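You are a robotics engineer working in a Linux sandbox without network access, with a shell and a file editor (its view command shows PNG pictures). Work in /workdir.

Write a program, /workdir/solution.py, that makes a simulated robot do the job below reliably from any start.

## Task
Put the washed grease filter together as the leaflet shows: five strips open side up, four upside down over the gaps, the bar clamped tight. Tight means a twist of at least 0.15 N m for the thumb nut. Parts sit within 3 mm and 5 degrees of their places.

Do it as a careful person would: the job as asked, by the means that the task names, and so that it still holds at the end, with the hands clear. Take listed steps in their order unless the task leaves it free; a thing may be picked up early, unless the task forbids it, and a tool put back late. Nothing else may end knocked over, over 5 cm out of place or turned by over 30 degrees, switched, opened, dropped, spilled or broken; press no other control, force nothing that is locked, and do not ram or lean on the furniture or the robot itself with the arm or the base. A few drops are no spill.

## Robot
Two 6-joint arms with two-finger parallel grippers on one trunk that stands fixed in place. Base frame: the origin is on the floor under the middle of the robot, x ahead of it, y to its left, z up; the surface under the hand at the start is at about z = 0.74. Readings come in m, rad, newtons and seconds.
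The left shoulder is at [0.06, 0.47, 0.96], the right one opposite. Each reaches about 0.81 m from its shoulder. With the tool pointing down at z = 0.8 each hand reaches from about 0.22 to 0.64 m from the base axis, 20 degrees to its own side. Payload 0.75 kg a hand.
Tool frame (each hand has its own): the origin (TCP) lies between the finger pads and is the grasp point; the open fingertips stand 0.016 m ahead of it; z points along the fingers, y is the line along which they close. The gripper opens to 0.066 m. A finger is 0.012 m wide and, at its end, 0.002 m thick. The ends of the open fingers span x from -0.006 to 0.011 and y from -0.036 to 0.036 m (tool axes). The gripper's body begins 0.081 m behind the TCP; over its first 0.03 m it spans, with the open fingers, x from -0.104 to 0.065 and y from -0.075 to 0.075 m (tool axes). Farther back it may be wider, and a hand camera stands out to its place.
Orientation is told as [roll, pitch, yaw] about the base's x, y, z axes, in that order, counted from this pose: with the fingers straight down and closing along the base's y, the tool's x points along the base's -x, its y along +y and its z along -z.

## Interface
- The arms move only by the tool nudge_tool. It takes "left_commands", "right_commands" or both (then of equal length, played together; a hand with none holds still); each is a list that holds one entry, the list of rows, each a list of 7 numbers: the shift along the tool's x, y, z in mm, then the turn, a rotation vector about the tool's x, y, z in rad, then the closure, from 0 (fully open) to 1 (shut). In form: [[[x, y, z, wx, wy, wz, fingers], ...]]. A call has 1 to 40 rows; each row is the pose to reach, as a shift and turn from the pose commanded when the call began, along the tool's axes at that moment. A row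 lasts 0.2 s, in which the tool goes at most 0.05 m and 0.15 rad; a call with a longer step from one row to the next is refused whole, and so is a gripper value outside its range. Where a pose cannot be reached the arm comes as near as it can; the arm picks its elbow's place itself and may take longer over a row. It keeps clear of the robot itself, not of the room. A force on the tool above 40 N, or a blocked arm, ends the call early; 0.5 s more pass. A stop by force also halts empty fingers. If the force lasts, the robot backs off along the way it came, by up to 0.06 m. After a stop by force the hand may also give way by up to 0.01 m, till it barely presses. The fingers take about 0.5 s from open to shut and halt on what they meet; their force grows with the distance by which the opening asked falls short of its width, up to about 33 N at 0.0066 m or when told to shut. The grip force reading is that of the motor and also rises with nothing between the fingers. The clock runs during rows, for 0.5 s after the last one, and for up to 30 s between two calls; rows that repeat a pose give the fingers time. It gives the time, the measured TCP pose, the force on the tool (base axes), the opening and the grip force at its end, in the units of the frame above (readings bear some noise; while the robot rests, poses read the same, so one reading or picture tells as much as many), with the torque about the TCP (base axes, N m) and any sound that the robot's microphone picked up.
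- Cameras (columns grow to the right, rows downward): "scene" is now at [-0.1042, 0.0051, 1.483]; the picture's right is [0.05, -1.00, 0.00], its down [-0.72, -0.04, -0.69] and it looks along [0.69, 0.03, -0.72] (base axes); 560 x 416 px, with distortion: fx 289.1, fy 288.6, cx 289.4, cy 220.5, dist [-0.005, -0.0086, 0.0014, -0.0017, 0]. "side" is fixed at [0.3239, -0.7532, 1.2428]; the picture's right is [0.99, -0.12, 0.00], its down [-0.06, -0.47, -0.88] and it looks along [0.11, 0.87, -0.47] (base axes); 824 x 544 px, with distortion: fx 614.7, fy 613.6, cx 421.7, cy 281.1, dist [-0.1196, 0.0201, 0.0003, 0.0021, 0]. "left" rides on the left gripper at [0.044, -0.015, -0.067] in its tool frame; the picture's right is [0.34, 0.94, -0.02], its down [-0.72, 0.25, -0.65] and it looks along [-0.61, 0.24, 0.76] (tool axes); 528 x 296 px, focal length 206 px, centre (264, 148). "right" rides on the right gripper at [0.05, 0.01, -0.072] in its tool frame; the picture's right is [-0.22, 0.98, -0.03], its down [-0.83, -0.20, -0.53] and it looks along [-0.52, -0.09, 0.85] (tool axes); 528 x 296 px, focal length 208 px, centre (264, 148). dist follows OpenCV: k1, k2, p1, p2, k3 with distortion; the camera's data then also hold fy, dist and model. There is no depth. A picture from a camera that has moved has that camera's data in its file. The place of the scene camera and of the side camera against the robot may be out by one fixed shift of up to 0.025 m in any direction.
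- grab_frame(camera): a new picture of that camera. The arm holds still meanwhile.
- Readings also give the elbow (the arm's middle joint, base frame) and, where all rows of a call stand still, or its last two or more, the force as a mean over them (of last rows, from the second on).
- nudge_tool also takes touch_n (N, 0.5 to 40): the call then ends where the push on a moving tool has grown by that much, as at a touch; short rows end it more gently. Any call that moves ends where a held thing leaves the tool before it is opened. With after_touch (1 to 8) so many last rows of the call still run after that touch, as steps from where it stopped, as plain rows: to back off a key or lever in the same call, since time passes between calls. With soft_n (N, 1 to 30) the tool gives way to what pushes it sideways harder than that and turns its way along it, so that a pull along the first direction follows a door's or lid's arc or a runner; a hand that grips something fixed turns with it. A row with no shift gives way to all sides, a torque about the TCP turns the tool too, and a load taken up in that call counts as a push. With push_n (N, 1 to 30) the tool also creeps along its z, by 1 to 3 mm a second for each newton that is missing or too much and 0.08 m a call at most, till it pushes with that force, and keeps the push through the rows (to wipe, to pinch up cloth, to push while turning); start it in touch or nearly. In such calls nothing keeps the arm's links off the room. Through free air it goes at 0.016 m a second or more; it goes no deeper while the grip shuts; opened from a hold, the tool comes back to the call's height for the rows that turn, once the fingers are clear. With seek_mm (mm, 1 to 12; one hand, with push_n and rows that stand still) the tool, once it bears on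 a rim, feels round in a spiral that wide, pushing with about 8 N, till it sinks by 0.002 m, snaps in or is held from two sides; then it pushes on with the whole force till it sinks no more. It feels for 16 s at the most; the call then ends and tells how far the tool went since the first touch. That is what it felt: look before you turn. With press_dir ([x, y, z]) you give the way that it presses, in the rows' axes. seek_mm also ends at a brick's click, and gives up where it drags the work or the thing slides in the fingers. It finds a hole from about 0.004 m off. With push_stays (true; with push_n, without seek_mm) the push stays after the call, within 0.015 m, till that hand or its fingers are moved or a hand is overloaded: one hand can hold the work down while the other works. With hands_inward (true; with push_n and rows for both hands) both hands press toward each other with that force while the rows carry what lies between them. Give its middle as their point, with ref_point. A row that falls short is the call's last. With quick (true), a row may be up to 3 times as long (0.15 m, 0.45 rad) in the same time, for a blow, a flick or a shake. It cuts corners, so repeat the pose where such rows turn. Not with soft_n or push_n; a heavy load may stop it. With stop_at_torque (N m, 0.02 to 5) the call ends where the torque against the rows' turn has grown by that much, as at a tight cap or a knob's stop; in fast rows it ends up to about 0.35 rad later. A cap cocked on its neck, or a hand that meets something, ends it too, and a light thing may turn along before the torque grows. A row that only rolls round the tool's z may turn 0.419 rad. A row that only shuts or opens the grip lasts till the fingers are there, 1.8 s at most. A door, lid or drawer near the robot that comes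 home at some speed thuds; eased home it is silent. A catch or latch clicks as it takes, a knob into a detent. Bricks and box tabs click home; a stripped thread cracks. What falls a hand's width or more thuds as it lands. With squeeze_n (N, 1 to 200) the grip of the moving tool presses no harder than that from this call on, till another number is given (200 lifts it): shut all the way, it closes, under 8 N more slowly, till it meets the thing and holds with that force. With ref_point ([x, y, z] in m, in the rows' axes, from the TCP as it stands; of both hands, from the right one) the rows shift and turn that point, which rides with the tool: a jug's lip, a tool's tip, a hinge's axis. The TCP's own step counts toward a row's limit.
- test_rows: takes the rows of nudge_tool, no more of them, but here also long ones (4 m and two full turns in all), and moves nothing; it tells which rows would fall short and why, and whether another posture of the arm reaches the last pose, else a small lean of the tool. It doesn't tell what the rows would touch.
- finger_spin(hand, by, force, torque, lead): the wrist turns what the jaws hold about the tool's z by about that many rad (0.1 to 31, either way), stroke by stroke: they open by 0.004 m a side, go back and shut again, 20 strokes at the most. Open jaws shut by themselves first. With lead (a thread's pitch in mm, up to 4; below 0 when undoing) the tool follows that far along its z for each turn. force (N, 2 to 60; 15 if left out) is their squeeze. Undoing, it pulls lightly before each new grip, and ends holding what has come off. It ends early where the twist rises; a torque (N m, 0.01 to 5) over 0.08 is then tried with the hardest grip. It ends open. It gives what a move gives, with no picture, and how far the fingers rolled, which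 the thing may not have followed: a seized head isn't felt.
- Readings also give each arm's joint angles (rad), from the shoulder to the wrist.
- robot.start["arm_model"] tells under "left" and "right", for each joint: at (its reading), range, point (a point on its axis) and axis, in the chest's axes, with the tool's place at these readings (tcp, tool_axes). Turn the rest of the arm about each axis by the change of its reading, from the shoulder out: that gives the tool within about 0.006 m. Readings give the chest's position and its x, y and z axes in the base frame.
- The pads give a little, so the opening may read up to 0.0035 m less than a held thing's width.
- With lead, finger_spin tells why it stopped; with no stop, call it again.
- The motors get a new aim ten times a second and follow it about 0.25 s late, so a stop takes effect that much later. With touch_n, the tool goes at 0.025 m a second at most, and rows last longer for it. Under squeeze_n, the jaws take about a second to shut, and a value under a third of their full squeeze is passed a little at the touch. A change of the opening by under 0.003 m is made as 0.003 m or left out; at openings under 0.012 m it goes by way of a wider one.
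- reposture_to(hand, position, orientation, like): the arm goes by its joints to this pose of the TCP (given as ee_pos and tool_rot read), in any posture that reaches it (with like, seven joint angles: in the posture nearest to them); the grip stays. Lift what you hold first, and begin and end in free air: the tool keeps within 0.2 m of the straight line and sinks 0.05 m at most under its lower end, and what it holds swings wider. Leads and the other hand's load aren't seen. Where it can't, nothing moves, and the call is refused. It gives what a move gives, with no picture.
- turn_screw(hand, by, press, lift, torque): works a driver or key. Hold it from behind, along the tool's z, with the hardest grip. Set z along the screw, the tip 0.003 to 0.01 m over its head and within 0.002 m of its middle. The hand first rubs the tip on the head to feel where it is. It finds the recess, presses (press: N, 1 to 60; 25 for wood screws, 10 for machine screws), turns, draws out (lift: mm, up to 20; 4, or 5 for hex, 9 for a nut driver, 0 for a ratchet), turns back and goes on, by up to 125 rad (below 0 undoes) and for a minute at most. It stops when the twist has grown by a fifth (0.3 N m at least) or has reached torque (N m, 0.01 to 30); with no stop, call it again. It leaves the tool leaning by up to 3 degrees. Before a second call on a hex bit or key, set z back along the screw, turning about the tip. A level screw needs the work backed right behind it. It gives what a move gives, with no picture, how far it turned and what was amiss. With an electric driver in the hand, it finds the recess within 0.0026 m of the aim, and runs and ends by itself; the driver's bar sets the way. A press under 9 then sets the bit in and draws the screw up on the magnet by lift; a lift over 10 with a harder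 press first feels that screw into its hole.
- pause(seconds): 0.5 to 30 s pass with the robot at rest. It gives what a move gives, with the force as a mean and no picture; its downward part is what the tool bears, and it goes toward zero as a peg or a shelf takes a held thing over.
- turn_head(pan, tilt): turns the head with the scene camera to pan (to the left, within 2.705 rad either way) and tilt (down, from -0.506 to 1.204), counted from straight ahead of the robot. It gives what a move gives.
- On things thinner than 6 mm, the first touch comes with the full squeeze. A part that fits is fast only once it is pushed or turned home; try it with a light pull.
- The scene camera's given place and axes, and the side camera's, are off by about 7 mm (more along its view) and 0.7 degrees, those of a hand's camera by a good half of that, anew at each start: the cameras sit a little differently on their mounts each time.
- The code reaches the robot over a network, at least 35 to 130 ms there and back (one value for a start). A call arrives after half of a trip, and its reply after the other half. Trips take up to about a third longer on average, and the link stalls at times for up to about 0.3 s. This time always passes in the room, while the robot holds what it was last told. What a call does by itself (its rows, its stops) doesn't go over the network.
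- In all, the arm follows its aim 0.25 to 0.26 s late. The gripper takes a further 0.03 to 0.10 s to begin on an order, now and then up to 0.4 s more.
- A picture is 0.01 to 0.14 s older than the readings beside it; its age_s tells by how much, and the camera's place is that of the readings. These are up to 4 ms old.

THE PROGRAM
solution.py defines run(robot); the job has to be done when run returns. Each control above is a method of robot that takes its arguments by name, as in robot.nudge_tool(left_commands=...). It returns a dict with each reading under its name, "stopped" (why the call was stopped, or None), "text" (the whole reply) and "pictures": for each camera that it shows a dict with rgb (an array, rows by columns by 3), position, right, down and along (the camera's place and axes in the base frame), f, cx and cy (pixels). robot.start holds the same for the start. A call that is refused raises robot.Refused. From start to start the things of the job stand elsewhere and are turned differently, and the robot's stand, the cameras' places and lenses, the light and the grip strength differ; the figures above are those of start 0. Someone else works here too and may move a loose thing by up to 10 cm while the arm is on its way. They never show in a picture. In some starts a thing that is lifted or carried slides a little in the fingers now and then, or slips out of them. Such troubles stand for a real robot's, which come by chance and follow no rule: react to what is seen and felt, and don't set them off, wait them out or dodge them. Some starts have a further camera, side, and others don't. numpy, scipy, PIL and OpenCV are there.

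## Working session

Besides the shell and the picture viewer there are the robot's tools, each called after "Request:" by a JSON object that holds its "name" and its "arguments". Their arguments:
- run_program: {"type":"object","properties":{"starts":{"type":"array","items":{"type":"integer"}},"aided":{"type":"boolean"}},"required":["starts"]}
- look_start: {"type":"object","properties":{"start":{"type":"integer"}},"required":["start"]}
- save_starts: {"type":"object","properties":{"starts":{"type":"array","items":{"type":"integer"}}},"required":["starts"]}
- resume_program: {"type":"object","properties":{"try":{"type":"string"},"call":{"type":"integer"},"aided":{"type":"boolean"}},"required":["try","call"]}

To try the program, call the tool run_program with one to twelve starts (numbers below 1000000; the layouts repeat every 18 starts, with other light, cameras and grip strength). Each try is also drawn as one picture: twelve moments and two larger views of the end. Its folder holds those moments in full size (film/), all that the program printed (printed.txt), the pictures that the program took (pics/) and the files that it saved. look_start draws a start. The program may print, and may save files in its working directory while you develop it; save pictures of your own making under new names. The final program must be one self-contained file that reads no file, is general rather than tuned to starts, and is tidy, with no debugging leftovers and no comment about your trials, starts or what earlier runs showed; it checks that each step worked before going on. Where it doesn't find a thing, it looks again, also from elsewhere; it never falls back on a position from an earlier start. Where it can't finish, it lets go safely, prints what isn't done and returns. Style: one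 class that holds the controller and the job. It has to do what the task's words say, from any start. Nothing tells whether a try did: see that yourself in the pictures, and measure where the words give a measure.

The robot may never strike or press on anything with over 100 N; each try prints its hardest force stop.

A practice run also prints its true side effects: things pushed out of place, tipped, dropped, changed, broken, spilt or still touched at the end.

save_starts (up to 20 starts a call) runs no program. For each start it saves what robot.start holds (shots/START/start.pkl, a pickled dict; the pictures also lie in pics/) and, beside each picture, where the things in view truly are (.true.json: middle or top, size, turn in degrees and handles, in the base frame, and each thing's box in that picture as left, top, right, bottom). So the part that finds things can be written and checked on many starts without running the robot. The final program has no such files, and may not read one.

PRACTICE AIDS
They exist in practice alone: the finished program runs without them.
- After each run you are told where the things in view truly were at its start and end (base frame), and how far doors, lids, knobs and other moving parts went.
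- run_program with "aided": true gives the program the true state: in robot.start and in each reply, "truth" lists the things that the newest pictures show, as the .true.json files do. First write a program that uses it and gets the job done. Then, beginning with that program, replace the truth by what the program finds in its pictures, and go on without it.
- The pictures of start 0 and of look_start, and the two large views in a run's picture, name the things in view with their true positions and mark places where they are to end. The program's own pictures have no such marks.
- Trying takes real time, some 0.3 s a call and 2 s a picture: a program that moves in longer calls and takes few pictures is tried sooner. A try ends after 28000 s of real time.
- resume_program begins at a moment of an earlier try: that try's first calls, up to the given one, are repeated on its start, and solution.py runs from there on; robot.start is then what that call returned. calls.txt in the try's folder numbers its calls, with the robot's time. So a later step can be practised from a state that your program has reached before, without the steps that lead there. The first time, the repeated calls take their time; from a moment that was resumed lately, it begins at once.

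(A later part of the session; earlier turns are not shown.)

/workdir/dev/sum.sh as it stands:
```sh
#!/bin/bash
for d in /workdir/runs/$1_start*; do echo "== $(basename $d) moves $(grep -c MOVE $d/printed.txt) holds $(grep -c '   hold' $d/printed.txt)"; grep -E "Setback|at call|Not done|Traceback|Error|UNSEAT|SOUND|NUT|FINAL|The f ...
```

Request:
{"name": "run_program", "arguments": {"starts": [16,7,19,21,22,26,28,31,36,24,32,34], "aided": true}}

```text
start 16: the program did not end by itself; ended at 1274 s after 693 calls; force stops 0; side effects: none; picture: runs/023_start16/film.png
truly, at the start (base frame, m): filter frame middle [0.495, 0.033, 0.777], turned -82.0 degrees; baffle strip middle [0.458, 0.2, 0.763], turned 104.0 degrees; baffle strip middle [0.451, 0.251, 0.763], turned 98.0 degrees; baffle strip middle [0.418, 0.317, 0.763], turned 106.0 degrees; baffle strip middle [0.303, 0.346, 0.763], turned -78.0 degrees; baffle strip middle [0.472, 0.458, 0.757], turned 106.0 degrees; baffle strip middle [0.516, -0.132, 0.763], turned -94.0 degrees; baffle strip middle [0.512, -0.193, 0.763], turned -85.0 degrees; baffle strip middle [0.522, -0.247, 0.763], turned -81.0 degrees; baffle strip middle [0.528, -0.321, 0.763], turned -77.0 degrees; clamp bar middle [0.349, 0.024, 0.768], turned 99.0 degrees; thumb nut middle [0.36, 0.444, 0.752], turned 68.0 degrees; thumb nut middle [0.358, -0.303, 0.763], turned -89.0 degrees; filter parts board middle [0.453, 0.027, 0.749], turned -82.0 degrees; leaflet middle [0.746, 0.05, 0.876], turned -78.0 degrees
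truly, at the end (base frame, m): filter frame middle [0.489, -0.002, 0.777], turned -82.0 degrees; baffle strip middle [0.483, 0.043, 0.766], turned 98.0 degrees; baffle strip middle [0.49, -0.002, 0.766], turned 98.0 degrees; baffle strip middle [0.477, 0.088, 0.766], turned 98.0 degrees; baffle strip middle [0.496, -0.048, 0.766], turned -82.0 degrees; baffle strip middle [0.502, -0.094, 0.766], turned -82.0 degrees; baffle strip middle [0.489, 0.003, 0.775], turned 98.0 degrees; baffle strip middle [0.498, -0.073, 0.774], turned -82.0 degrees; baffle strip middle [0.493, -0.026, 0.774], turned -81.0 degrees; baffle strip middle [0.528, -0.321, 0.763], turned -77.0 degrees; clamp bar middle [0.349, 0.024, 0.768], turned 99.0 degrees; thumb nut middle [0.36, 0.444, 0.752], turned 68.0 degrees; thumb nut middle [0.358, -0.303, 0.763], turned -89.0 degrees
  settle 1 [2.8 0.5 2.6]
   frame 0.65 689 [  7.6  -3.9 -23. ]
   UNSEATED 0.91 [ 0.4  2.  -0.1  1.2 -1.4  5. ] TRUE [ 6.4 -2.8 19. ]
   seated 0.89 [-0.4  1.  -0.2  3.1  0.2 14.8] TRUE [ 7.4 -4.  19. ]
   UNSEATED 0.76 [  2.8  -5.4   9.1 -91.7   3.8   2. ] TRUE [-38.8  -4.   19. ]
MOVE upper strip right cost 1.8 lean -0.32 [14. -0.  4.] [ 0.51 -0.2 ] call 438
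   found err [ 0.3 -2.8 11.7] tilt 17/0 0.78 0.39 moved 15.9
Setback: the upper strip isn't where it was
   at call 441
   refind [0.56 0.56 0.33 0.38 0.35 0.31 0.34]
   seated 0.88 [-0.2  0.2  0.1 -0.   0.9 13.1] TRUE [-1.2 -0.8 19. ]
stock
   n 0.87 err [ 5.1  2.3 -0.8] tilt 0/0
   u 0.84 err [-0.4  1.4 -0.9] tilt 0/180
   b 0.74 err [-0.4  2.2 -0.4] tilt 0/0
   u 0.68 err [-4.4 -0.6 -0.5] tilt 0/180
   u 0.67 err [-9.   5.2 26.3] tilt 17/0
   n 0.59 err [-4.6  2.4 -0.5] tilt 0/0
restock
   n 0.88 err [ 5.4  1.7 -1.4] tilt 0/0
   u 0.84 err [-0.4  1.4 -0.9] tilt 0/180
   n 0.82 err [-4.4  2.  -1.2] tilt 0/0
   u 0.81 err [-4.5 -0.8 -1.1] tilt 0/180
   b 0.74 err [-0.4  2.2 -0.4] tilt 0/0
   u 0.68 err [-10.8   5.2  25.7] tilt 17/0
MOVE upper strip left cost 0.8 lean 0.16 [-14.  -0.   4.] [0.47 0.17] call 524
   found err [-1.2  4.7  8.8] tilt 9/0 0.85 0.50 moved 19.4
Setback: the upper strip isn't where it was
   at call 528
   refind [0.56 0.56 0.34 0.42 0.36 0.31 0.34]
   seated 0.86 [-0.   0.2  0.2  0.2  1.5 12. ] TRUE [-1.2 -0.9 19. ]
stock
   u 0.84 err [-0.7  1.6 -1. ] tilt 0/180
   n 0.83 err [ 4.8  2.5 -1.2] tilt 0/0
   b 0.74 err [-0.5  2.2  0.2] tilt 0/0
   u 0.70 err [-5.  -0.8 -0.4] tilt 0/180
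   u 0.68 err [-3.6  1.2  4.9] tilt 23/90
   n 0.65 err [-4.2  2.5 -1.2] tilt 0/0
restock
   n 0.90 err [ 5.1  1.8 -1.7] tilt 0/0
   n 0.85 err [-4.6  2.2 -1.6] tilt 0/0
   u 0.82 err [-0.7  1.6 -1. ] tilt 0/180
   u 0.82 err [-4.4 -0.3 -2.2] tilt 0/180
   b 0.74 err [-0.5  2.2  0.2] tilt 0/0
   u 0.71 err [-3.4  1.2  4.8] tilt 23/90
MOVE upper strip right cost 4.4 lean 0.00 [-14.   0.   4.] [ 0.51 -0.2 ] call 610
   found err [-3.2 16.6 -0.9] tilt 44/180 0.72 0.65 moved 15.7
Setback: the upper strip isn't where it was
   at call 615
   refind [0.55 0.55 0.33 0.41 0.34 0.31 0.34]
   seated 0.86 [-0.   0.4  0.1 -0.2  0.9 12.3] TRUE [-1.2 -0.9 19. ]
stock
   n 0.84 err [ 4.8  2.4 -1.4] tilt 0/0
   u 0.82 err [-0.9  1.3 -1. ] tilt 0/180
   u 0.72 err [-4.7 -0.8 -0.4] tilt 0/180
   b 0.70 err [-0.7  2.1  0.5] tilt 0/0
   n 0.69 err [-3.5  2.2 -1.4] tilt 0/0
   u 0.61 err [ -6.5 -13.3  21.8] tilt 28/0

start 7: the program ran to its end; ended at 1906 s after 1244 calls; force stops 0; side effects: none; picture: runs/023_start7/film.png
truly, at the start (base frame, m): filter frame middle [0.443, 0.138, 0.776], turned -79.0 degrees; baffle strip middle [0.39, 0.294, 0.762], turned -78.0 degrees; baffle strip middle [0.389, 0.357, 0.762], turned 109.0 degrees; baffle strip middle [0.401, 0.408, 0.762], turned 107.0 degrees; baffle strip middle [0.283, 0.528, 0.75], turned -80.0 degrees; baffle strip middle [0.341, 0.486, 0.762], turned 114.0 degrees; baffle strip middle [0.442, -0.054, 0.762], turned -86.0 degrees; baffle strip middle [0.454, -0.1, 0.762], turned 95.0 degrees; baffle strip middle [0.457, -0.157, 0.762], turned 97.0 degrees; baffle strip middle [0.486, -0.211, 0.762], turned -79.0 degrees; clamp bar middle [0.299, 0.099, 0.767], turned 93.0 degrees; thumb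 nut middle [0.26, 0.279, 0.762], turned -124.0 degrees; thumb nut middle [0.306, -0.117, 0.762], turned -113.0 degrees; filter parts board middle [0.391, 0.118, 0.748], turned -80.0 degrees; leaflet middle [0.693, 0.264, 0.875], turned -70.0 degrees
truly, at the end (base frame, m): filter frame middle [0.436, 0.023, 0.776], turned -78.0 degrees; baffle strip middle [0.446, -0.022, 0.765], turned -78.0 degrees; baffle strip middle [0.427, 0.068, 0.765], turned 102.0 degrees; baffle strip middle [0.437, 0.023, 0.765], turned 102.0 degrees; baffle strip middle [0.455, -0.068, 0.765], turned -78.0 degrees; baffle strip middle [0.418, 0.113, 0.765], turned 102.0 degrees; baffle strip middle [0.422, 0.09, 0.773], turned 102.0 degrees; baffle strip middle [0.432, 0.043, 0.773], turned 102.0 degrees; baffle strip middle [0.451, -0.044, 0.773], turned 102.0 degrees; baffle strip middle [0.441, 0.0, 0.773], turned -78.0 degrees; clamp bar middle [0.437, 0.023, 0.794], turned 102.0 degrees; thumb nut middle [0.411, 0.142, 0.794], turned 150.0 degrees; thumb nut middle [0.462, -0.096, 0.794], turned 170.0 degrees
                                                                                                                                                                                                                                                                                                                                                                                                                                                                                                                                                                                                                                                                                                                                                                                                                                                                                                                                                                                                                                                                                                                                                                                                                                                                                                                              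                                                                                                                                                                                                                                                                                                                                                                                                                                                                                                                                                                                                                                                                                                                                                                                                                                                                                                                                                                                                                                                                                                                                                                                                                    
calls 1245 pics 254 real 2672 cpu 181 robot 1906

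start 19: the program ran to its end; ended at 1813 s after 1187 calls; force stops 0; side effects: none; picture: runs/023_start19/film.png
truly, at the start (base frame, m): filter frame middle [0.503, -0.008, 0.765], turned -103.0 degrees; baffle strip middle [0.528, 0.161, 0.75], turned 77.0 degrees; baffle strip middle [0.539, 0.21, 0.75], turned 77.0 degrees; baffle strip middle [0.528, 0.266, 0.75], turned 75.0 degrees; baffle strip middle [0.57, 0.305, 0.75], turned 74.0 degrees; baffle strip middle [0.475, 0.374, 0.75], turned 87.0 degrees; baffle strip middle [0.45, -0.174, 0.75], turned 77.0 degrees; baffle strip middle [0.437, -0.229, 0.75], turned -110.0 degrees; baffle strip middle [0.424, -0.285, 0.75], turned 77.0 degrees; baffle strip middle [0.385, -0.338, 0.75], turned 90.0 degrees; clamp bar middle [0.352, 0.026, 0.755], turned -107.0 degrees; thumb nut middle [0.382, 0.299, 0.75], turned -150.0 degrees; thumb nut middle [0.405, -0.403, 0.741], turned 11.0 degrees; filter parts board middle [0.462, 0.002, 0.736], turned -103.0 degrees; leaflet middle [0.736, -0.055, 0.863], turned -104.0 degrees
truly, at the end (base frame, m): filter frame middle [0.456, -0.034, 0.765], turned -107.0 degrees; baffle strip middle [0.457, -0.034, 0.753], turned 73.0 degrees; baffle strip middle [0.471, 0.012, 0.753], turned 73.0 degrees; baffle strip middle [0.485, 0.057, 0.753], turned 73.0 degrees; baffle strip middle [0.442, -0.08, 0.753], turned 73.0 degrees; baffle strip middle [0.427, -0.125, 0.753], turned 73.0 degrees; baffle strip middle [0.434, -0.103, 0.761], turned 72.0 degrees; baffle strip middle [0.462, -0.012, 0.761], turned 73.0 degrees; baffle strip middle [0.449, -0.056, 0.761], turned 73.0 degrees; baffle strip middle [0.477, 0.033, 0.761], turned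 73.0 degrees; clamp bar middle [0.455, -0.034, 0.783], turned -107.0 degrees; thumb nut middle [0.494, 0.086, 0.783], turned 0.0 degrees; thumb nut middle [0.418, -0.154, 0.783], turned -107.0 degrees
                                                                                                                                                                                                                                                                                                                                                                                                                                                                                                                                                                                                                                                                                                                                                                                                                                                                                                                                                                                                                                                                                                                                                                                                                                                                                                                                                                                                                                                                                                                                                                                                                                                                                                                                                                                                                                                                                                                                                                                                                                                                                                                                                                                                                                                                                      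                                                                                                                                                                                                                                                            
calls 1188 pics 227 real 2529 cpu 141 robot 1813

start 21: the program ran to its end; ended at 2374 s after 1553 calls; force stops 0; side effects: none; picture: runs/023_start21/film.png
truly, at the start (base frame, m): filter frame middle [0.527, 0.021, 0.772], turned -98.0 degrees; baffle strip middle [0.546, 0.199, 0.758], turned 86.0 degrees; baffle strip middle [0.558, 0.246, 0.758], turned 83.0 degrees; baffle strip middle [0.416, 0.282, 0.758], turned -9.0 degrees; baffle strip middle [0.584, 0.341, 0.758], turned 135.0 degrees; baffle strip middle [0.519, 0.453, 0.754], turned 29.0 degrees; baffle strip middle [0.506, -0.132, 0.758], turned -100.0 degrees; baffle strip middle [0.49, -0.192, 0.758], turned -105.0 degrees; baffle strip middle [0.517, -0.252, 0.758], turned -97.0 degrees; baffle strip middle [0.468, -0.301, 0.758], turned -110.0 degrees; clamp bar middle [0.399, 0.029, 0.763], turned 84.0 degrees; thumb nut middle [0.365, 0.13, 0.758], turned 39.0 degrees; thumb nut middle [0.442, -0.37, 0.749], turned 139.0 degrees; filter parts board middle [0.504, 0.031, 0.744], turned -97.0 degrees
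truly, at the end (base frame, m): filter frame middle [0.432, -0.064, 0.772], turned -100.0 degrees; baffle strip middle [0.439, -0.021, 0.761], turned 80.0 degrees; baffle strip middle [0.447, 0.023, 0.761], turned 80.0 degrees; baffle strip middle [0.432, -0.064, 0.761], turned 80.0 degrees; baffle strip middle [0.425, -0.108, 0.761], turned 80.0 degrees; baffle strip middle [0.418, -0.152, 0.761], turned -100.0 degrees; baffle strip middle [0.443, 0.001, 0.768], turned 81.0 degrees; baffle strip middle [0.42, -0.13, 0.768], turned -100.0 degrees; baffle strip middle [0.428, -0.086, 0.768], turned -100.0 degrees; baffle strip middle [0.435, -0.042, 0.768], turned -99.0 degrees; clamp bar middle [0.433, -0.065, 0.788], turned 80.0 degrees; thumb nut middle [0.452, 0.051, 0.788], turned -38.0 degrees; thumb nut middle [0.412, -0.179, 0.788], turned 81.0 degrees
                                                                                                                                                                                                                                                                                                                                                                                                                                                                                                                                                                                                                                                                                                                                                                                                                                                                                                                                                                                                                                                                                                                                                                                                                                                                                                                                                                                                                                                                                                                                                                                     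                                                                                                                                                                                                                                                                                                                                                                                                                                                                                                                                                                                                                                                                                                                                                                                                                                                                                                                                                             
calls 1554 pics 330 real 3209 cpu 235 robot 2374

start 22: the program ran to its end; ended at 1921 s after 1238 calls; force stops 0; side effects: none; picture: runs/023_start22/film.png
truly, at the start (base frame, m): filter frame middle [0.451, 0.121, 0.781], turned -85.0 degrees; baffle strip middle [0.42, 0.296, 0.766], turned 99.0 degrees; baffle strip middle [0.399, 0.371, 0.766], turned 102.0 degrees; baffle strip middle [0.385, 0.425, 0.766], turned 93.0 degrees; baffle strip middle [0.232, 0.486, 0.766], turned -169.0 degrees; baffle strip middle [0.366, 0.501, 0.766], turned 106.0 degrees; baffle strip middle [0.472, -0.056, 0.766], turned 97.0 degrees; baffle strip middle [0.461, -0.123, 0.766], turned 95.0 degrees; baffle strip middle [0.481, -0.173, 0.766], turned 98.0 degrees; baffle strip middle [0.494, -0.241, 0.766], turned 109.0 degrees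; clamp bar middle [0.313, 0.126, 0.771], turned 88.0 degrees; thumb nut middle [0.422, 0.56, 0.754], turned 107.0 degrees; thumb nut middle [0.307, -0.176, 0.766], turned -25.0 degrees; filter parts board middle [0.408, 0.122, 0.752], turned -82.0 degrees
truly, at the end (base frame, m): filter frame middle [0.45, -0.055, 0.781], turned -85.0 degrees; baffle strip middle [0.446, -0.007, 0.769], turned 95.0 degrees; baffle strip middle [0.451, -0.055, 0.769], turned 95.0 degrees; baffle strip middle [0.455, -0.103, 0.769], turned 94.0 degrees; baffle strip middle [0.458, -0.151, 0.769], turned -85.0 degrees; baffle strip middle [0.443, 0.041, 0.769], turned 95.0 degrees; baffle strip middle [0.445, 0.016, 0.777], turned 95.0 degrees; baffle strip middle [0.456, -0.127, 0.777], turned 95.0 degrees; baffle strip middle [0.453, -0.079, 0.777], turned 95.0 degrees; baffle strip middle [0.449, -0.032, 0.777], turned 94.0 degrees; clamp bar middle [0.451, -0.056, 0.799], turned 95.0 degrees; thumb nut middle [0.44, 0.071, 0.799], turned -112.0 degrees; thumb nut middle [0.46, -0.182, 0.799], turned 161.0 degrees
                                                                                                                                                                                                                                                                                                                                                                                                                                                                                                                                                                                                                                                                                                                                                                                                                                                                                                                                                                                                                                                                                                                                                                                                                                                                                                                          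                                                                                                                                                                                                                                                                                                                                                                                                                                                                                                                                                                                                                                                                                                                                                                                                                                                                                                                                                                                                                                                                                                                                                                                                                        
calls 1239 pics 247 real 2705 cpu 164 robot 1920

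start 26: the program ran to its end; ended at 1874 s after 1263 calls; force stops 1, the hardest at 40 N; side effects: none; picture: runs/023_start26/film.png
truly, at the start (base frame, m): filter frame middle [0.463, 0.013, 0.778], turned -84.0 degrees; baffle strip middle [0.444, 0.187, 0.764], turned 89.0 degrees; baffle strip middle [0.445, 0.241, 0.764], turned 96.0 degrees; baffle strip middle [0.446, 0.298, 0.764], turned 105.0 degrees; baffle strip middle [0.415, 0.355, 0.764], turned 96.0 degrees; baffle strip middle [0.392, 0.449, 0.76], turned 58.0 degrees; baffle strip middle [0.481, -0.16, 0.764], turned 101.0 degrees; baffle strip middle [0.48, -0.212, 0.764], turned 101.0 degrees; baffle strip middle [0.518, -0.257, 0.764], turned 94.0 degrees; baffle strip middle [0.517, -0.316, 0.764], turned 97.0 degrees; clamp bar middle [0.319, -0.009, 0.769], turned -86.0 degrees; thumb nut middle [0.283, 0.27, 0.764], turned -48.0 degrees; thumb nut middle [0.49, -0.409, 0.753], turned -174.0 degrees; filter parts board middle [0.442, 0.016, 0.751], turned -84.0 degrees; leaflet middle [0.757, -0.018, 0.878], turned -88.0 degrees
truly, at the end (base frame, m): filter frame middle [0.441, -0.086, 0.778], turned -84.0 degrees; baffle strip middle [0.438, -0.042, 0.767], turned 95.0 degrees; baffle strip middle [0.442, -0.086, 0.767], turned 95.0 degrees; baffle strip middle [0.433, 0.002, 0.767], turned 96.0 degrees; baffle strip middle [0.446, -0.129, 0.767], turned 96.0 degrees; baffle strip middle [0.45, -0.173, 0.767], turned 95.0 degrees; baffle strip middle [0.447, -0.153, 0.775], turned 95.0 degrees; baffle strip middle [0.443, -0.109, 0.775], turned 96.0 degrees; baffle strip middle [0.44, -0.066, 0.775], turned 95.0 degrees; baffle strip middle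 [0.435, -0.02, 0.775], turned 96.0 degrees; clamp bar middle [0.442, -0.086, 0.795], turned -84.0 degrees; thumb nut middle [0.43, 0.03, 0.795], turned 120.0 degrees; thumb nut middle [0.452, -0.201, 0.795], turned 36.0 degrees
                                                                                                                                                                                                                                                                                                                                                                                                                                                                                                                                                                                                                                                                                                                                                                                                                                                                                                                                                                                                                                                                                                                                                                                                                                                                                                                                                                                                                                                                                                                                                                                                                                                                                                                                                                                                                                                                                                                                                                                                                                                                                                                                                                                                                                                           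                                                                                                                                                                                                                                                                                       
calls 1264 pics 244 real 2760 cpu 219 robot 1874

start 28: the program ran to its end; ended at 1892 s after 1157 calls; force stops 0; side effects: none; picture: runs/023_start28/film.png
truly, at the start (base frame, m): filter frame middle [0.429, 0.203, 0.785], turned -80.0 degrees; baffle strip middle [0.376, 0.368, 0.77], turned 100.0 degrees; baffle strip middle [0.377, 0.418, 0.77], turned 100.0 degrees; baffle strip middle [0.374, 0.473, 0.77], turned 104.0 degrees; baffle strip middle [0.456, 0.566, 0.77], turned -69.0 degrees; baffle strip middle [0.266, 0.59, 0.767], turned 123.0 degrees; baffle strip middle [0.456, 0.034, 0.77], turned -87.0 degrees; baffle strip middle [0.46, -0.034, 0.77], turned -81.0 degrees; baffle strip middle [0.478, -0.082, 0.77], turned -83.0 degrees; baffle strip middle [0.475, -0.149, 0.77], turned -70.0 degrees; clamp bar middle [0.304, 0.152, 0.775], turned 100.0 degrees; thumb nut middle [0.225, 0.427, 0.77], turned 44.0 degrees; thumb nut middle [0.517, -0.199, 0.758], turned -3.0 degrees; filter parts board middle [0.388, 0.196, 0.755], turned -80.0 degrees; leaflet middle [0.705, 0.185, 0.882], turned -78.0 degrees
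truly, at the end (base frame, m): filter frame middle [0.435, 0.053, 0.785], turned -78.0 degrees; baffle strip middle [0.446, 0.005, 0.773], turned 102.0 degrees; baffle strip middle [0.425, 0.1, 0.773], turned 102.0 degrees; baffle strip middle [0.436, 0.053, 0.773], turned 102.0 degrees; baffle strip middle [0.415, 0.148, 0.773], turned -78.0 degrees; baffle strip middle [0.456, -0.043, 0.773], turned 102.0 degrees; baffle strip middle [0.441, 0.029, 0.781], turned -78.0 degrees; baffle strip middle [0.451, -0.02, 0.781], turned -78.0 degrees; baffle strip middle [0.431, 0.076, 0.781], turned -78.0 degrees; baffle strip middle [0.421, 0.124, 0.781], turned -78.0 degrees; clamp bar middle [0.436, 0.052, 0.803], turned 102.0 degrees; thumb nut middle [0.409, 0.178, 0.803], turned 41.0 degrees; thumb nut middle [0.462, -0.073, 0.803], turned 9.0 degrees
                                                                                                                                                                                                                                                                                                                                                                                                                                                                                                                                                                                                                                                                                                                                                                                                                                                                                                                                                                                                                                                                                                                                                                                                                                                                                                                                                                                                                                                                                                                                                                                             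                                                                                                                                                                                                                                                                                                                                                                                                                                                                                                                                                                                                                                                                                                                                                                                                                                                                                                                                                     
calls 1158 pics 253 real 2707 cpu 235 robot 1892

start 31: the program ran to its end; ended at 1747 s after 1187 calls; force stops 0; side effects: none; picture: runs/023_start31/film.png
truly, at the start (base frame, m): filter frame middle [0.515, -0.015, 0.78], turned -104.0 degrees; baffle strip middle [0.541, 0.157, 0.765], turned 76.0 degrees; baffle strip middle [0.547, 0.221, 0.765], turned 88.0 degrees; baffle strip middle [0.661, 0.269, 0.765], turned -123.0 degrees; baffle strip middle [0.45, 0.329, 0.765], turned 163.0 degrees; baffle strip middle [0.515, 0.352, 0.765], turned 156.0 degrees; baffle strip middle [0.459, -0.185, 0.765], turned 76.0 degrees; baffle strip middle [0.437, -0.246, 0.765], turned -97.0 degrees; baffle strip middle [0.438, -0.304, 0.765], turned 76.0 degrees; baffle strip middle [0.43, -0.363, 0.765], turned 79.0 degrees; clamp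 bar middle [0.384, 0.002, 0.77], turned 84.0 degrees; thumb nut middle [0.434, 0.198, 0.765], turned -178.0 degrees; thumb nut middle [0.34, -0.172, 0.765], turned -76.0 degrees; filter parts board middle [0.472, -0.005, 0.751], turned -104.0 degrees; leaflet middle [0.771, -0.121, 0.878], turned -109.0 degrees
truly, at the end (base frame, m): filter frame middle [0.502, 0.018, 0.78], turned -108.0 degrees; baffle strip middle [0.533, 0.109, 0.768], turned 71.0 degrees; baffle strip middle [0.517, 0.063, 0.768], turned 71.0 degrees; baffle strip middle [0.502, 0.018, 0.768], turned -109.0 degrees; baffle strip middle [0.487, -0.028, 0.768], turned 71.0 degrees; baffle strip middle [0.472, -0.073, 0.768], turned 71.0 degrees; baffle strip middle [0.479, -0.051, 0.776], turned 71.0 degrees; baffle strip middle [0.494, -0.005, 0.776], turned -108.0 degrees; baffle strip middle [0.509, 0.039, 0.776], turned 71.0 degrees; baffle strip middle [0.525, 0.086, 0.776], turned 71.0 degrees; clamp bar middle [0.502, 0.018, 0.798], turned 72.0 degrees; thumb nut middle [0.542, 0.138, 0.798], turned 83.0 degrees; thumb nut middle [0.462, -0.102, 0.798], turned 175.0 degrees
                                                                                                                                                                                                                                                                                                                                                                                                                                                                                                                                                                                                                                                                                                                                                                                                                                                                                                                                                                                                                                                                                                                                                                                                                                                                  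                                                                                                                                                                                                                                                                                                                                                                                                                                                                                                                                                                                                                                                                                                                                                                                                                                                                                                                                                                                                                                                                                                                                                                                                                                                                                
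calls 1188 pics 225 real 2593 cpu 164 robot 1747

start 36: the program ran to its end; ended at 2064 s after 1343 calls; force stops 0; side effects: none; picture: runs/023_start36/film.png
truly, at the start (base frame, m): filter frame middle [0.458, 0.046, 0.774], turned -82.0 degrees; baffle strip middle [0.463, 0.223, 0.76], turned -84.0 degrees; baffle strip middle [0.455, 0.276, 0.76], turned 96.0 degrees; baffle strip middle [0.466, 0.328, 0.76], turned 89.0 degrees; baffle strip middle [0.549, 0.415, 0.76], turned -161.0 degrees; baffle strip middle [0.473, 0.478, 0.757], turned -27.0 degrees; baffle strip middle [0.452, -0.143, 0.76], turned 91.0 degrees; baffle strip middle [0.451, -0.199, 0.76], turned 93.0 degrees; baffle strip middle [0.453, -0.247, 0.76], turned 91.0 degrees; baffle strip middle [0.463, -0.304, 0.76], turned 100.0 degrees; clamp bar middle [0.34, 0.198, 0.764], turned 80.0 degrees; thumb nut middle [0.305, 0.308, 0.76], turned 159.0 degrees; thumb nut middle [0.289, -0.217, 0.76], turned 142.0 degrees; filter parts board middle [0.43, 0.05, 0.746], turned -91.0 degrees; leaflet middle [0.741, 0.104, 0.873], turned -82.0 degrees
truly, at the end (base frame, m): filter frame middle [0.456, -0.069, 0.774], turned -81.0 degrees; baffle strip middle [0.45, -0.025, 0.762], turned -81.0 degrees; baffle strip middle [0.457, -0.069, 0.762], turned 99.0 degrees; baffle strip middle [0.463, -0.114, 0.762], turned 99.0 degrees; baffle strip middle [0.442, 0.019, 0.762], turned 99.0 degrees; baffle strip middle [0.47, -0.159, 0.762], turned 99.0 degrees; baffle strip middle [0.467, -0.137, 0.77], turned 99.0 degrees; baffle strip middle [0.46, -0.091, 0.77], turned 99.0 degrees; baffle strip middle [0.453, -0.047, 0.77], turned 98.0 degrees; baffle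 strip middle [0.447, -0.003, 0.77], turned 98.0 degrees; clamp bar middle [0.456, -0.07, 0.791], turned 99.0 degrees; thumb nut middle [0.439, 0.048, 0.791], turned 98.0 degrees; thumb nut middle [0.474, -0.187, 0.791], turned 84.0 degrees
                                                                                                                                                                                                                                                                                                                                                                                                                                                                                                                                                                                                                                                                                                                                                                                                                                                                                                                                                                                                                                                                                                                                                                                                                                                                                                                                                                                                                                                                                                                                                                                                                                                                                                                                                                                                                                                                                                                                                                                                                                                                                                                                                                                                                                               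                                                                                                                                                                                                                                                                                                   
calls 1344 pics 260 real 3000 cpu 197 robot 2064

start 24: the program ran to its end; ended at 1951 s after 1257 calls; force stops 0; side effects: none; picture: runs/023_start24/film.png
truly, at the start (base frame, m): filter frame middle [0.517, 0.057, 0.764], turned -100.0 degrees; baffle strip middle [0.533, 0.243, 0.75], turned 79.0 degrees; baffle strip middle [0.407, 0.41, 0.75], turned -25.0 degrees; baffle strip middle [0.531, 0.337, 0.75], turned 84.0 degrees; baffle strip middle [0.538, 0.385, 0.75], turned 82.0 degrees; baffle strip middle [0.638, 0.489, 0.746], turned -20.0 degrees; baffle strip middle [0.466, -0.124, 0.75], turned -96.0 degrees; baffle strip middle [0.436, -0.171, 0.75], turned -94.0 degrees; baffle strip middle [0.447, -0.236, 0.75], turned -104.0 degrees; baffle strip middle [0.407, -0.281, 0.75], turned -103.0 degrees; clamp bar middle [0.335, 0.066, 0.755], turned -96.0 degrees; thumb nut middle [0.57, 0.29, 0.75], turned -103.0 degrees; thumb nut middle [0.281, -0.24, 0.75], turned 40.0 degrees; filter parts board middle [0.462, 0.066, 0.736], turned -101.0 degrees
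truly, at the end (base frame, m): filter frame middle [0.432, -0.008, 0.764], turned -100.0 degrees; baffle strip middle [0.441, 0.037, 0.753], turned 79.0 degrees; baffle strip middle [0.449, 0.083, 0.753], turned -101.0 degrees; baffle strip middle [0.432, -0.008, 0.753], turned 79.0 degrees; baffle strip middle [0.424, -0.053, 0.753], turned 79.0 degrees; baffle strip middle [0.416, -0.099, 0.753], turned -101.0 degrees; baffle strip middle [0.437, 0.014, 0.761], turned 80.0 degrees; baffle strip middle [0.445, 0.061, 0.761], turned 79.0 degrees; baffle strip middle [0.419, -0.077, 0.761], turned -101.0 degrees; baffle strip middle [0.427, -0.031, 0.761], turned -100.0 degrees; clamp bar middle [0.431, -0.008, 0.782], turned 80.0 degrees; thumb nut middle [0.454, 0.112, 0.782], turned -131.0 degrees; thumb nut middle [0.41, -0.128, 0.782], turned 40.0 degrees
                                                                                                                                                                                                                                                                                                                                                                                                                                                                                                                                                                                                                                                                                                                                                                                                                                                                                                                                                                                                                                                                                                                                                                                                                                                                                                                                                                                                                                                                                                                                                                                    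                                                                                                                                                                                                                                                                                                                                                                                                                                                                                                                                                                                                                                                                                                                                                                                                                                                                                                                                                              
calls 1258 pics 239 real 2718 cpu 166 robot 1951

start 32: the program ran to its end; ended at 1680 s after 1124 calls; force stops 0; side effects: none; picture: runs/023_start32/film.png
truly, at the start (base frame, m): filter frame middle [0.453, 0.068, 0.77], turned -91.0 degrees; baffle strip middle [0.44, 0.241, 0.754], turned 89.0 degrees; baffle strip middle [0.44, 0.293, 0.754], turned 89.0 degrees; baffle strip middle [0.441, 0.344, 0.754], turned 89.0 degrees; baffle strip middle [0.441, 0.401, 0.754], turned 98.0 degrees; baffle strip middle [0.475, 0.458, 0.754], turned -104.0 degrees; baffle strip middle [0.444, -0.105, 0.754], turned -97.0 degrees; baffle strip middle [0.43, -0.171, 0.754], turned -94.0 degrees; baffle strip middle [0.441, -0.228, 0.754], turned -88.0 degrees; baffle strip middle [0.429, -0.288, 0.754], turned -90.0 degrees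; clamp bar middle [0.283, 0.11, 0.76], turned 86.0 degrees; thumb nut middle [0.293, 0.317, 0.754], turned 3.0 degrees; thumb nut middle [0.422, -0.357, 0.743], turned 46.0 degrees; filter parts board middle [0.408, 0.069, 0.74], turned -91.0 degrees; leaflet middle [0.71, 0.093, 0.867], turned -90.0 degrees
truly, at the end (base frame, m): filter frame middle [0.411, -0.04, 0.77], turned -88.0 degrees; baffle strip middle [0.407, 0.059, 0.758], turned -88.0 degrees; baffle strip middle [0.41, 0.009, 0.758], turned 92.0 degrees; baffle strip middle [0.411, -0.04, 0.758], turned 92.0 degrees; baffle strip middle [0.412, -0.09, 0.758], turned 92.0 degrees; baffle strip middle [0.415, -0.139, 0.758], turned 92.0 degrees; baffle strip middle [0.412, -0.066, 0.766], turned 92.0 degrees; baffle strip middle [0.414, -0.115, 0.766], turned -87.0 degrees; baffle strip middle [0.41, -0.015, 0.766], turned -88.0 degrees; baffle strip middle [0.409, 0.032, 0.766], turned -87.0 degrees; clamp bar middle [0.411, -0.04, 0.788], turned 92.0 degrees; thumb nut middle [0.406, 0.09, 0.788], turned -113.0 degrees; thumb nut middle [0.415, -0.17, 0.788], turned -32.0 degrees
                                                                                                                                                                                                                                                                                                                                                                                                                                                                                                                                                                                                                                                                                                                                                                                                                                                                                                                                                                                                                                                                                                                                                                                                                                                                        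                                                                                                                                                                                                                                                                                                                                                                                                                                                                                                                                                                                                                                                                                                                                                                                                                                                                                                                                                                                                                                                                                                                                                                                                                                                                          
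calls 1125 pics 226 real 2325 cpu 156 robot 1680

start 34: the program ran to its end; ended at 1926 s after 1250 calls; force stops 0; side effects: none; picture: runs/023_start34/film.png
truly, at the start (base frame, m): filter frame middle [0.495, 0.033, 0.777], turned -82.0 degrees; baffle strip middle [0.458, 0.2, 0.763], turned 104.0 degrees; baffle strip middle [0.451, 0.251, 0.763], turned 98.0 degrees; baffle strip middle [0.418, 0.317, 0.763], turned 106.0 degrees; baffle strip middle [0.303, 0.346, 0.763], turned -78.0 degrees; baffle strip middle [0.472, 0.458, 0.757], turned 106.0 degrees; baffle strip middle [0.516, -0.132, 0.763], turned -94.0 degrees; baffle strip middle [0.513, -0.193, 0.763], turned -85.0 degrees; baffle strip middle [0.522, -0.247, 0.763], turned -81.0 degrees; baffle strip middle [0.528, -0.321, 0.763], turned -77.0 degrees; clamp bar middle [0.349, 0.024, 0.768], turned 99.0 degrees; thumb nut middle [0.359, 0.444, 0.752], turned 68.0 degrees; thumb nut middle [0.358, -0.302, 0.763], turned -89.0 degrees; filter parts board middle [0.453, 0.027, 0.749], turned -82.0 degrees
truly, at the end (base frame, m): filter frame middle [0.483, -0.045, 0.777], turned -78.0 degrees; baffle strip middle [0.475, 0.001, 0.766], turned 102.0 degrees; baffle strip middle [0.484, -0.045, 0.766], turned 102.0 degrees; baffle strip middle [0.464, 0.045, 0.766], turned 102.0 degrees; baffle strip middle [0.492, -0.09, 0.766], turned -78.0 degrees; baffle strip middle [0.502, -0.136, 0.766], turned -78.0 degrees; baffle strip middle [0.479, -0.022, 0.774], turned -78.0 degrees; baffle strip middle [0.498, -0.114, 0.774], turned -78.0 degrees; baffle strip middle [0.488, -0.067, 0.774], turned -79.0 degrees; baffle strip middle [0.47, 0.022, 0.774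], turned -79.0 degrees; clamp bar middle [0.484, -0.045, 0.795], turned 102.0 degrees; thumb nut middle [0.458, 0.074, 0.795], turned 127.0 degrees; thumb nut middle [0.509, -0.164, 0.795], turned 11.0 degrees
                                                                                                                                                                                                                                                                                                                                                                                                                                                                                                                                                                                                                                                                                                                                                                                                                                                                                                                                                                                                                                                                                                                                                                                                                                                                                                                                                                                                                                                                                                                                                                                                                                                                                                                                                                                                                                                                                                                                                                                                                                                                                                                                                                                                                                                                             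                                                                                                                                                                                                                                                                     
calls 1251 pics 250 real 2653 cpu 203 robot 1926
```

```bash
cd /workdir; dev/sum.sh 023 2>&1 | grep -v -E "NUT|The filter" | cut -c1-170; ls runs/023_start16 | tr '\n' ' '; tail -5 runs/023_start16/calls.txt | cut -c1-200; awk '/MOVE upper/{f=1} f' runs/023_start16/printed.txt | head -50 | cut -c1-130
```

```text
== 023_start16 moves 15 holds 9
   UNSEATED 0.91 [-0.1  2.   0.2 -0.2  0.9 11.4] TRUE [-0.4  0.6 19. ]
   UNSEATED 0.91 [ 0.4  2.  -0.1  1.2 -1.4  5. ] TRUE [ 6.4 -2.8 19. ]
   UNSEATED 0.76 [  2.8  -5.4   9.1 -91.7   3.8   2. ] TRUE [-38.8  -4.   19. ]
Setback: the upper strip isn't where it was @ 441
Setback: the upper strip isn't where it was @ 528
Setback: the upper strip isn't where it was @ 615
== 023_start19 moves 21 holds 14
   UNSEATED 0.83 [ 0.2 -3.1  0.   6.  -0.3  0.4] TRUE [ 2.4  0.7 19. ]
   UNSEATED 0.89 [-0.2 -3.1  0.2  6.6  1.2  2.7] TRUE [ 3.2  0.4 19. ]
FINAL [-1.1 0.6 19. ] [ 0.7 0.2 19. ] [-1.  0.8 19. ] [-1.1 -0.3 19. ] [-0.3 1. 41. ] [-0.9 0.8 41. ] [ 0.9 -0.8 41. ] twists [0.31 0.25]
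== 023_start21 moves 22 holds 17
Setback: the left arm stopped short: stopped in row 5 (left hand): the held thing left the tool @ 191
   UNSEATED 0.90 [-0.1  1.6 -0.4  4.3  1.3  6.5] TRUE [-2.   1.3 18. ]
Setback: a nut hasn't come tight @ 990
Setback: the fingers didn't get down round the nut @ 1154
FINAL [-0.9 0.2 18. ] [-0.3 0.1 18. ] [ 0.1 0.9 18. ] [-0.3 0.6 18. ] [-0.8 -1.2 38. ] [-0.7 -0.6 38. ] [ 0.7 0.6 38. ] twists [0.22 0.22]
== 023_start22 moves 17 holds 16
Setback: the right arm stopped short: stopped in row 4 (right hand): the held thing left the tool @ 505
FINAL [-0.2 -0.9 19. ] [-0.1 -1.3 19. ] [-1. -0.6 19. ] [-0.9 0. 19. ] [-1.1 -0.9 41. ] [-1. -1.1 41. ] [ 0.  1.1 41. ] twists [0.25 0.25]
== 023_start24 moves 18 holds 15
Setback: the upper strip isn't where it was @ 387
FINAL [-0.9 0.2 19. ] [-0.4 0.7 19. ] [-0.6 -0.9 19. ] [ 0.9 -0.2 19. ] [-0.2 1. 40. ] [-0.4 -0.2 40. ] [ 0.4 0.2 40. ] twists [0.25 0.25]
== 023_start26 moves 16 holds 13
Setback: the left arm stopped short: stopped in row 1 (left hand): the force on the tool passed its limit at 40 N (the readings are from after the stop) @ 217
FINAL [-1.  0.4 18. ] [-1.  0.2 18. ] [-2.1 -0.9 18. ] [ 0. -0.3 18. ] [-0.1 -1. 38. ] [ 0.6 0. 38. ] [ 0.4 -0.1 38. ] twists [0.27 0.24]
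== 023_start28 moves 20 holds 18
Setback: the lower strip isn't where it was @ 182
FINAL [-1.6 -0.6 20. ] [-0.3 -0.9 20. ] [-1. -0.8 20. ] [-0.8 -1. 20. ] [-1.2 -0.8 42. ] [-0.7 -0.4 42. ] [-0.5 -0.4 42. ] twists [0.35 0.25]
== 023_start31 moves 19 holds 12
   UNSEATED 0.90 [-0.1 -1.8 -0.6  4.   0.7 -6.1] TRUE [ 1.7  0.1 19. ]
   UNSEATED 0.92 [ 0.2  2.5 -0.8  1.6  0.8  0.7] TRUE [-3.   0.4 19. ]
FINAL [-0.8 0.3 19. ] [-0.4 0.4 19. ] [-1.8 -0.1 19. ] [-0.1 -0.6 19. ] [ 0. 0. 41.] [-0.4 0.4 41. ] [ 0.4 -0.4 41. ] twists [0.43 0.25]
== 023_start32 moves 15 holds 14
Setback: the bar isn't where it was @ 444
FINAL [-1. -0.2 20. ] [-1.3 -0. 20. ] [ 0.3 0.1 20. ] [-2. -0.7 20. ] [ 0. 0. 42.] [-0.3 0.9 42. ] [ 0.3 0.1 42. ] twists [0.28 0.25]
== 023_start34 moves 17 holds 16
Setback: the upper strip isn't where it was @ 328
FINAL [-1.3 -1.1 19. ] [ 0.5 -0.6 19. ] [ 0.2 -0.6 19. ] [-1. -0.5 19. ] [-0.2 -1. 40. ] [-0.3 -2. 40. ] [ 0.1 1. 40. ] twists [0.31 0.24]
== 023_start36 moves 17 holds 18
Setback: the lower strip isn't where it was @ 151
   UNSEATED 0.83 [-0.1 -1.9  0.   5.6  0.2 -8.1] TRUE [ 1.7 -0.8 18. ]
   UNSEATED 0.85 [-0.  -2.3 -0.   4.8  0.7 -3.7] TRUE [ 3.5  0.2 18. ]
FINAL [-1.5 -0.4 18. ] [ 0.1 -0.6 18. ] [-0.3 -0.4 18. ] [-0.8 -1.3 18. ] [-1.  0.2 39. ] [-1.2 0.4 39. ] [ 0. -1.2 39. ] twists [0.24 0.23]
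== 023_start7 moves 17 holds 14
Setback: the right arm stopped short: stopped in row 9 (right hand): the held thing left the tool @ 263
Setback: the nut isn't where it was @ 544
FINAL [ 0.4 -0.3 19. ] [-0.5 0.1 19. ] [-2.6 -0.4 19. ] [-0.6 -0.7 19. ] [-0.2 -1. 40. ] [-0.7 0.2 40. ] [ 0.5 -1.1 40. ] twists [0.24 0.26]
calls.txt film film.png hold139.pkl hold169.pkl hold195.pkl hold240.pkl hold269.pkl hold301.pkl hold339.pkl hold368.pkl hold422.pkl pics printed.txt solution.py state125.pkl state153.pkl state180.pkl state207.pkl state226.pkl state251.pkl state283.pkl state305.pkl state323.pkl state353.pkl state386.pkl state406.pkl state437.pkl state441.pkl state523.pkl state528.pkl state609.pkl state615.pkl 689 1267.7 s grab_frame
690 1271.5 s nudge_tool
691 1271.5 s grab_frame
692 1274.3 s nudge_tool
693 1274.4 s grab_frame
MOVE upper strip right cost 1.2 lean 0.00 [0. 0. 4.] [ 0.38 -0.24] call 284
   found err [-3.6 -0.4 -1.6] tilt 0/180 0.89 0.68 moved 4.2
   settle 4 [0.4 0.7 1.9]
   down [-0.5 -0.7 -0.5]
   gap 28.4 of 29.5 32.9
   hold 0.88 [-0.1  0.   0.1 -1.3 -9.3 -6.2] err [-5.3  1.  -1.1] tilt 0/180
MOVE frame left cost 0.2 lean 0.00 [122. -28.  20.] [ 0.48 -0.02] call 306
   frame 0.58 289 [-0.9 -1.4  4.4]
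   settle 2 [-0.2  0.5  0.2]
   down [-0.5 -0.6  0.5]
   gap 27.1 of 27.0 33.0
   frame 0.61 722 [ 0.2  0.7 -4. ]
MOVE upper strip right cost 0.2 lean -0.16 [0. 0. 4.] seat -69 call 324
   found err [-1.9 -0.1 -1.7] tilt 0/180 0.88 0.79 moved 1.6
   settle 3 [-0.2 -1.5 -0.6]
   down [1.3 1.7 1.9]
   gap 28.7 of 29.5 33.1
   frame 0.58 407 [ 0.   0.2 -0.4]
   own 219 [ 0.   0.4 -0.9]
   hold 0.86 [ 0.3  0.2 -1.2 12.1 11.2  2.7] err [ 0.4  0.5 -0.2] tilt 1/180
   settle 1 [-0.7 -0.  -0.5 -0.7  0.2 -1. ]
   in [-0.3 -0.5  0.1] [-7.9, -7.5, 2.0]
   in [-0.3  0.8  2. ] [-9.2, -8.2, 3.3]
   settle 2 [ 0.5 -0.4 -2.1]
   frame 0.62 661 [-0.  -0.2 -0.3]
   seated 0.92 [ 0.   1.4 -0.5  0.3 -0.4  5.1] TRUE [-1.4  0.9 19. ]
MOVE upper strip right cost 0.4 lean -0.16 [-14.   0.   4.] seat -23 call 354
   found err [-3.6 -2.  -2.7] tilt 3/180 0.91 0.82 moved 2.3
   settle 2 [-0.2  0.9  1.6]
   down [-1.4  2.7  1.6]
   gap 28.7 of 29.5 32.6
   frame 0.58 468 [ 0.2  0.5 -3.2]
   own 289 [-0.1  0.2  1.6]
   hold 0.86 [ 0.2 -0.3 -0.7 -4.1 -3.6  2.1] err [ 0.3 -1.   0.2] tilt 0/178
   settle 5 [0.7 0.2 1.  0.7 0.5 1. ]
   in [-0.7  2.   1.7] [-9.2, -10.7, 1.4]
   in [-0.8  1.6  2. ] [-9.5, -11.0, 1.8]
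   settle 2 [-0.2 -0.2 -0. ]
   frame 0.62 686 [-0.3 -0.9 -0.3]
   UNSEATED 0.91 [-0.1  2.   0.2 -0.2  0.9 11.4] TRUE [-0.4  0.6 19. ]
   seated 0.89 [-0.5  0.5  0.2  3.6 -0.4  8.6] TRUE [ 0.7 -0.6 19. ]
MOVE upper strip right cost 0.2 lean -0.16 [ 0. -0.  4.] seat -69 call 387
   found err [ 0.1 -1.1 -1.1] tilt 0/180 0.93 0.75 moved 1.1
   frame 0.77 128 [0.  1.4 3.3]
   settle 1 [-0.6 -0.4  0.9]
   down [0.5 0.5 2.6]
   gap 28.7 of 29.5 32.9
   settle 1 [2.1 0.1 0.5]
   frame 0.65 622 [ 0.2 -1.1 -2. ]
   seated 0.92 [ 0.2  1.6 -0.5  2.8 -0.1  5.2] TRUE [-0.4  0.7 19. ]
```

```bash
cd /workdir; grep -H "^calls" runs/0{19,22}*/printed.txt | awk '$8>280' ; ls -l --time-style=full-iso runs/023_start16 | awk '{print $7,$9}' | sort | tail -8; tail -c 300 runs/023_start16/printed.txt; echo; awk '/call 407/{f=1} f' runs/023_start16/printed.txt | head -18 | cut -c1-130; sed -n '420,438p' runs/023_start16/calls.txt | cut -c1-150; ls runs/023_start16/pics | tail -3; ls runs/023_start16/pics | wc -l
```

```text
runs/019_start5/printed.txt:calls 561 pics 205 real 1240 cpu 287 robot 1072
runs/019_start7/printed.txt:calls 511 pics 202 real 1364 cpu 398 robot 1075
runs/022_start14/printed.txt:calls 1346 pics 300 real 3671 cpu 285 robot 2176
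runs/022_start16/printed.txt:calls 802 pics 308 real 2987 cpu 648 robot 1585
runs/022_start17/printed.txt:calls 1460 pics 326 real 3853 cpu 308 robot 2229
runs/022_start2/printed.txt:calls 1473 pics 308 real 3989 cpu 295 robot 2327
runs/022_start6/printed.txt:calls 1597 pics 325 real 4259 cpu 285 robot 2467
runs/022_start7/printed.txt:calls 1162 pics 385 real 3234 cpu 404 robot 1910
21:48:37.350636760 state441.pkl
21:52:22.006613786 state523.pkl
21:52:45.567876869 state528.pkl
21:55:41.745280471 state609.pkl
21:56:04.084059128 state615.pkl
21:57:59.520405890 printed.txt
21:58:32.997814780 pics
21:59:21.900409365 film
.4  0.1 -0.2  0.9 12.3] TRUE [-1.2 -0.9 19. ]
stock
   n 0.84 err [ 4.8  2.4 -1.4] tilt 0/0
   u 0.82 err [-0.9  1.3 -1. ] tilt 0/180
   u 0.72 err [-4.7 -0.8 -0.4] tilt 0/180
   b 0.70 err [-0.7  2.1  0.5] tilt 0/0
   n 0.69 err [-3.5  2.2 -1.4] tilt 0/0
   u 0.61 err [ -6.5 -13.3  21.8] tilt 28/0

MOVE upper strip right cost 1.1 lean 0.32 [14.  0.  4.] seat 23 call 407
   found err [-2.8  1.2 -0.8] tilt 0/180 0.87 0.74 moved 2.8
   settle 3 [ 0.3 -0.5 -0.8]
   down [-0.   0.4  1.4]
   gap 28.7 of 29.5 32.4
   frame 0.67 411 [ 0.2 -0.5  0.8]
   own 245 [-0.1  0.1 -0.3]
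   hold 0.90 [ -1.   -0.1   0.4 -14.1 -10.7  -1. ] err [ 0.1 -0.5 -0.9] tilt 2/179
   settle 2 [ 0.6  0.5  0.   0.7  0.5 -0.2]
   in [-1.1  0.6  1.8] [-6.9, -10.7, 0.3]
   in [-1.5  1.9  2.5] [-7.1, -11.1, 1.9]
   settle 1 [2.8 0.5 2.6]
   frame 0.65 689 [  7.6  -3.9 -23. ]
   UNSEATED 0.91 [ 0.4  2.  -0.1  1.2 -1.4  5. ] TRUE [ 6.4 -2.8 19. ]
   seated 0.89 [-0.4  1.  -0.2  3.1  0.2 14.8] TRUE [ 7.4 -4.  19. ]
   UNSEATED 0.76 [  2.8  -5.4   9.1 -91.7   3.8   2. ] TRUE [-38.8  -4.   19. ]
MOVE upper strip right cost 1.8 lean -0.32 [14. -0.  4.] [ 0.51 -0.2 ] call 438
   found err [ 0.3 -2.8 11.7] tilt 17/0 0.78 0.39 moved 15.9
420 722.9 s grab_frame
421 724.8 s nudge_tool
422 724.9 s grab_frame
423 726.6 s nudge_tool
424 727.8 s nudge_tool
425 730.6 s nudge_tool
426 731.5 s nudge_tool
427 732.8 s nudge_tool
428 733.9 s nudge_tool
429 735.1 s nudge_tool
430 736.2 s nudge_tool
431 738.4 s nudge_tool
432 743.0 s nudge_tool
433 745.8 s nudge_tool
434 745.8 s grab_frame
435 748.2 s nudge_tool
436 748.3 s grab_frame
437 748.4 s grab_frame
438 753.5 s nudge_tool
744_left.png
746_left.json
746_left.png
494
```

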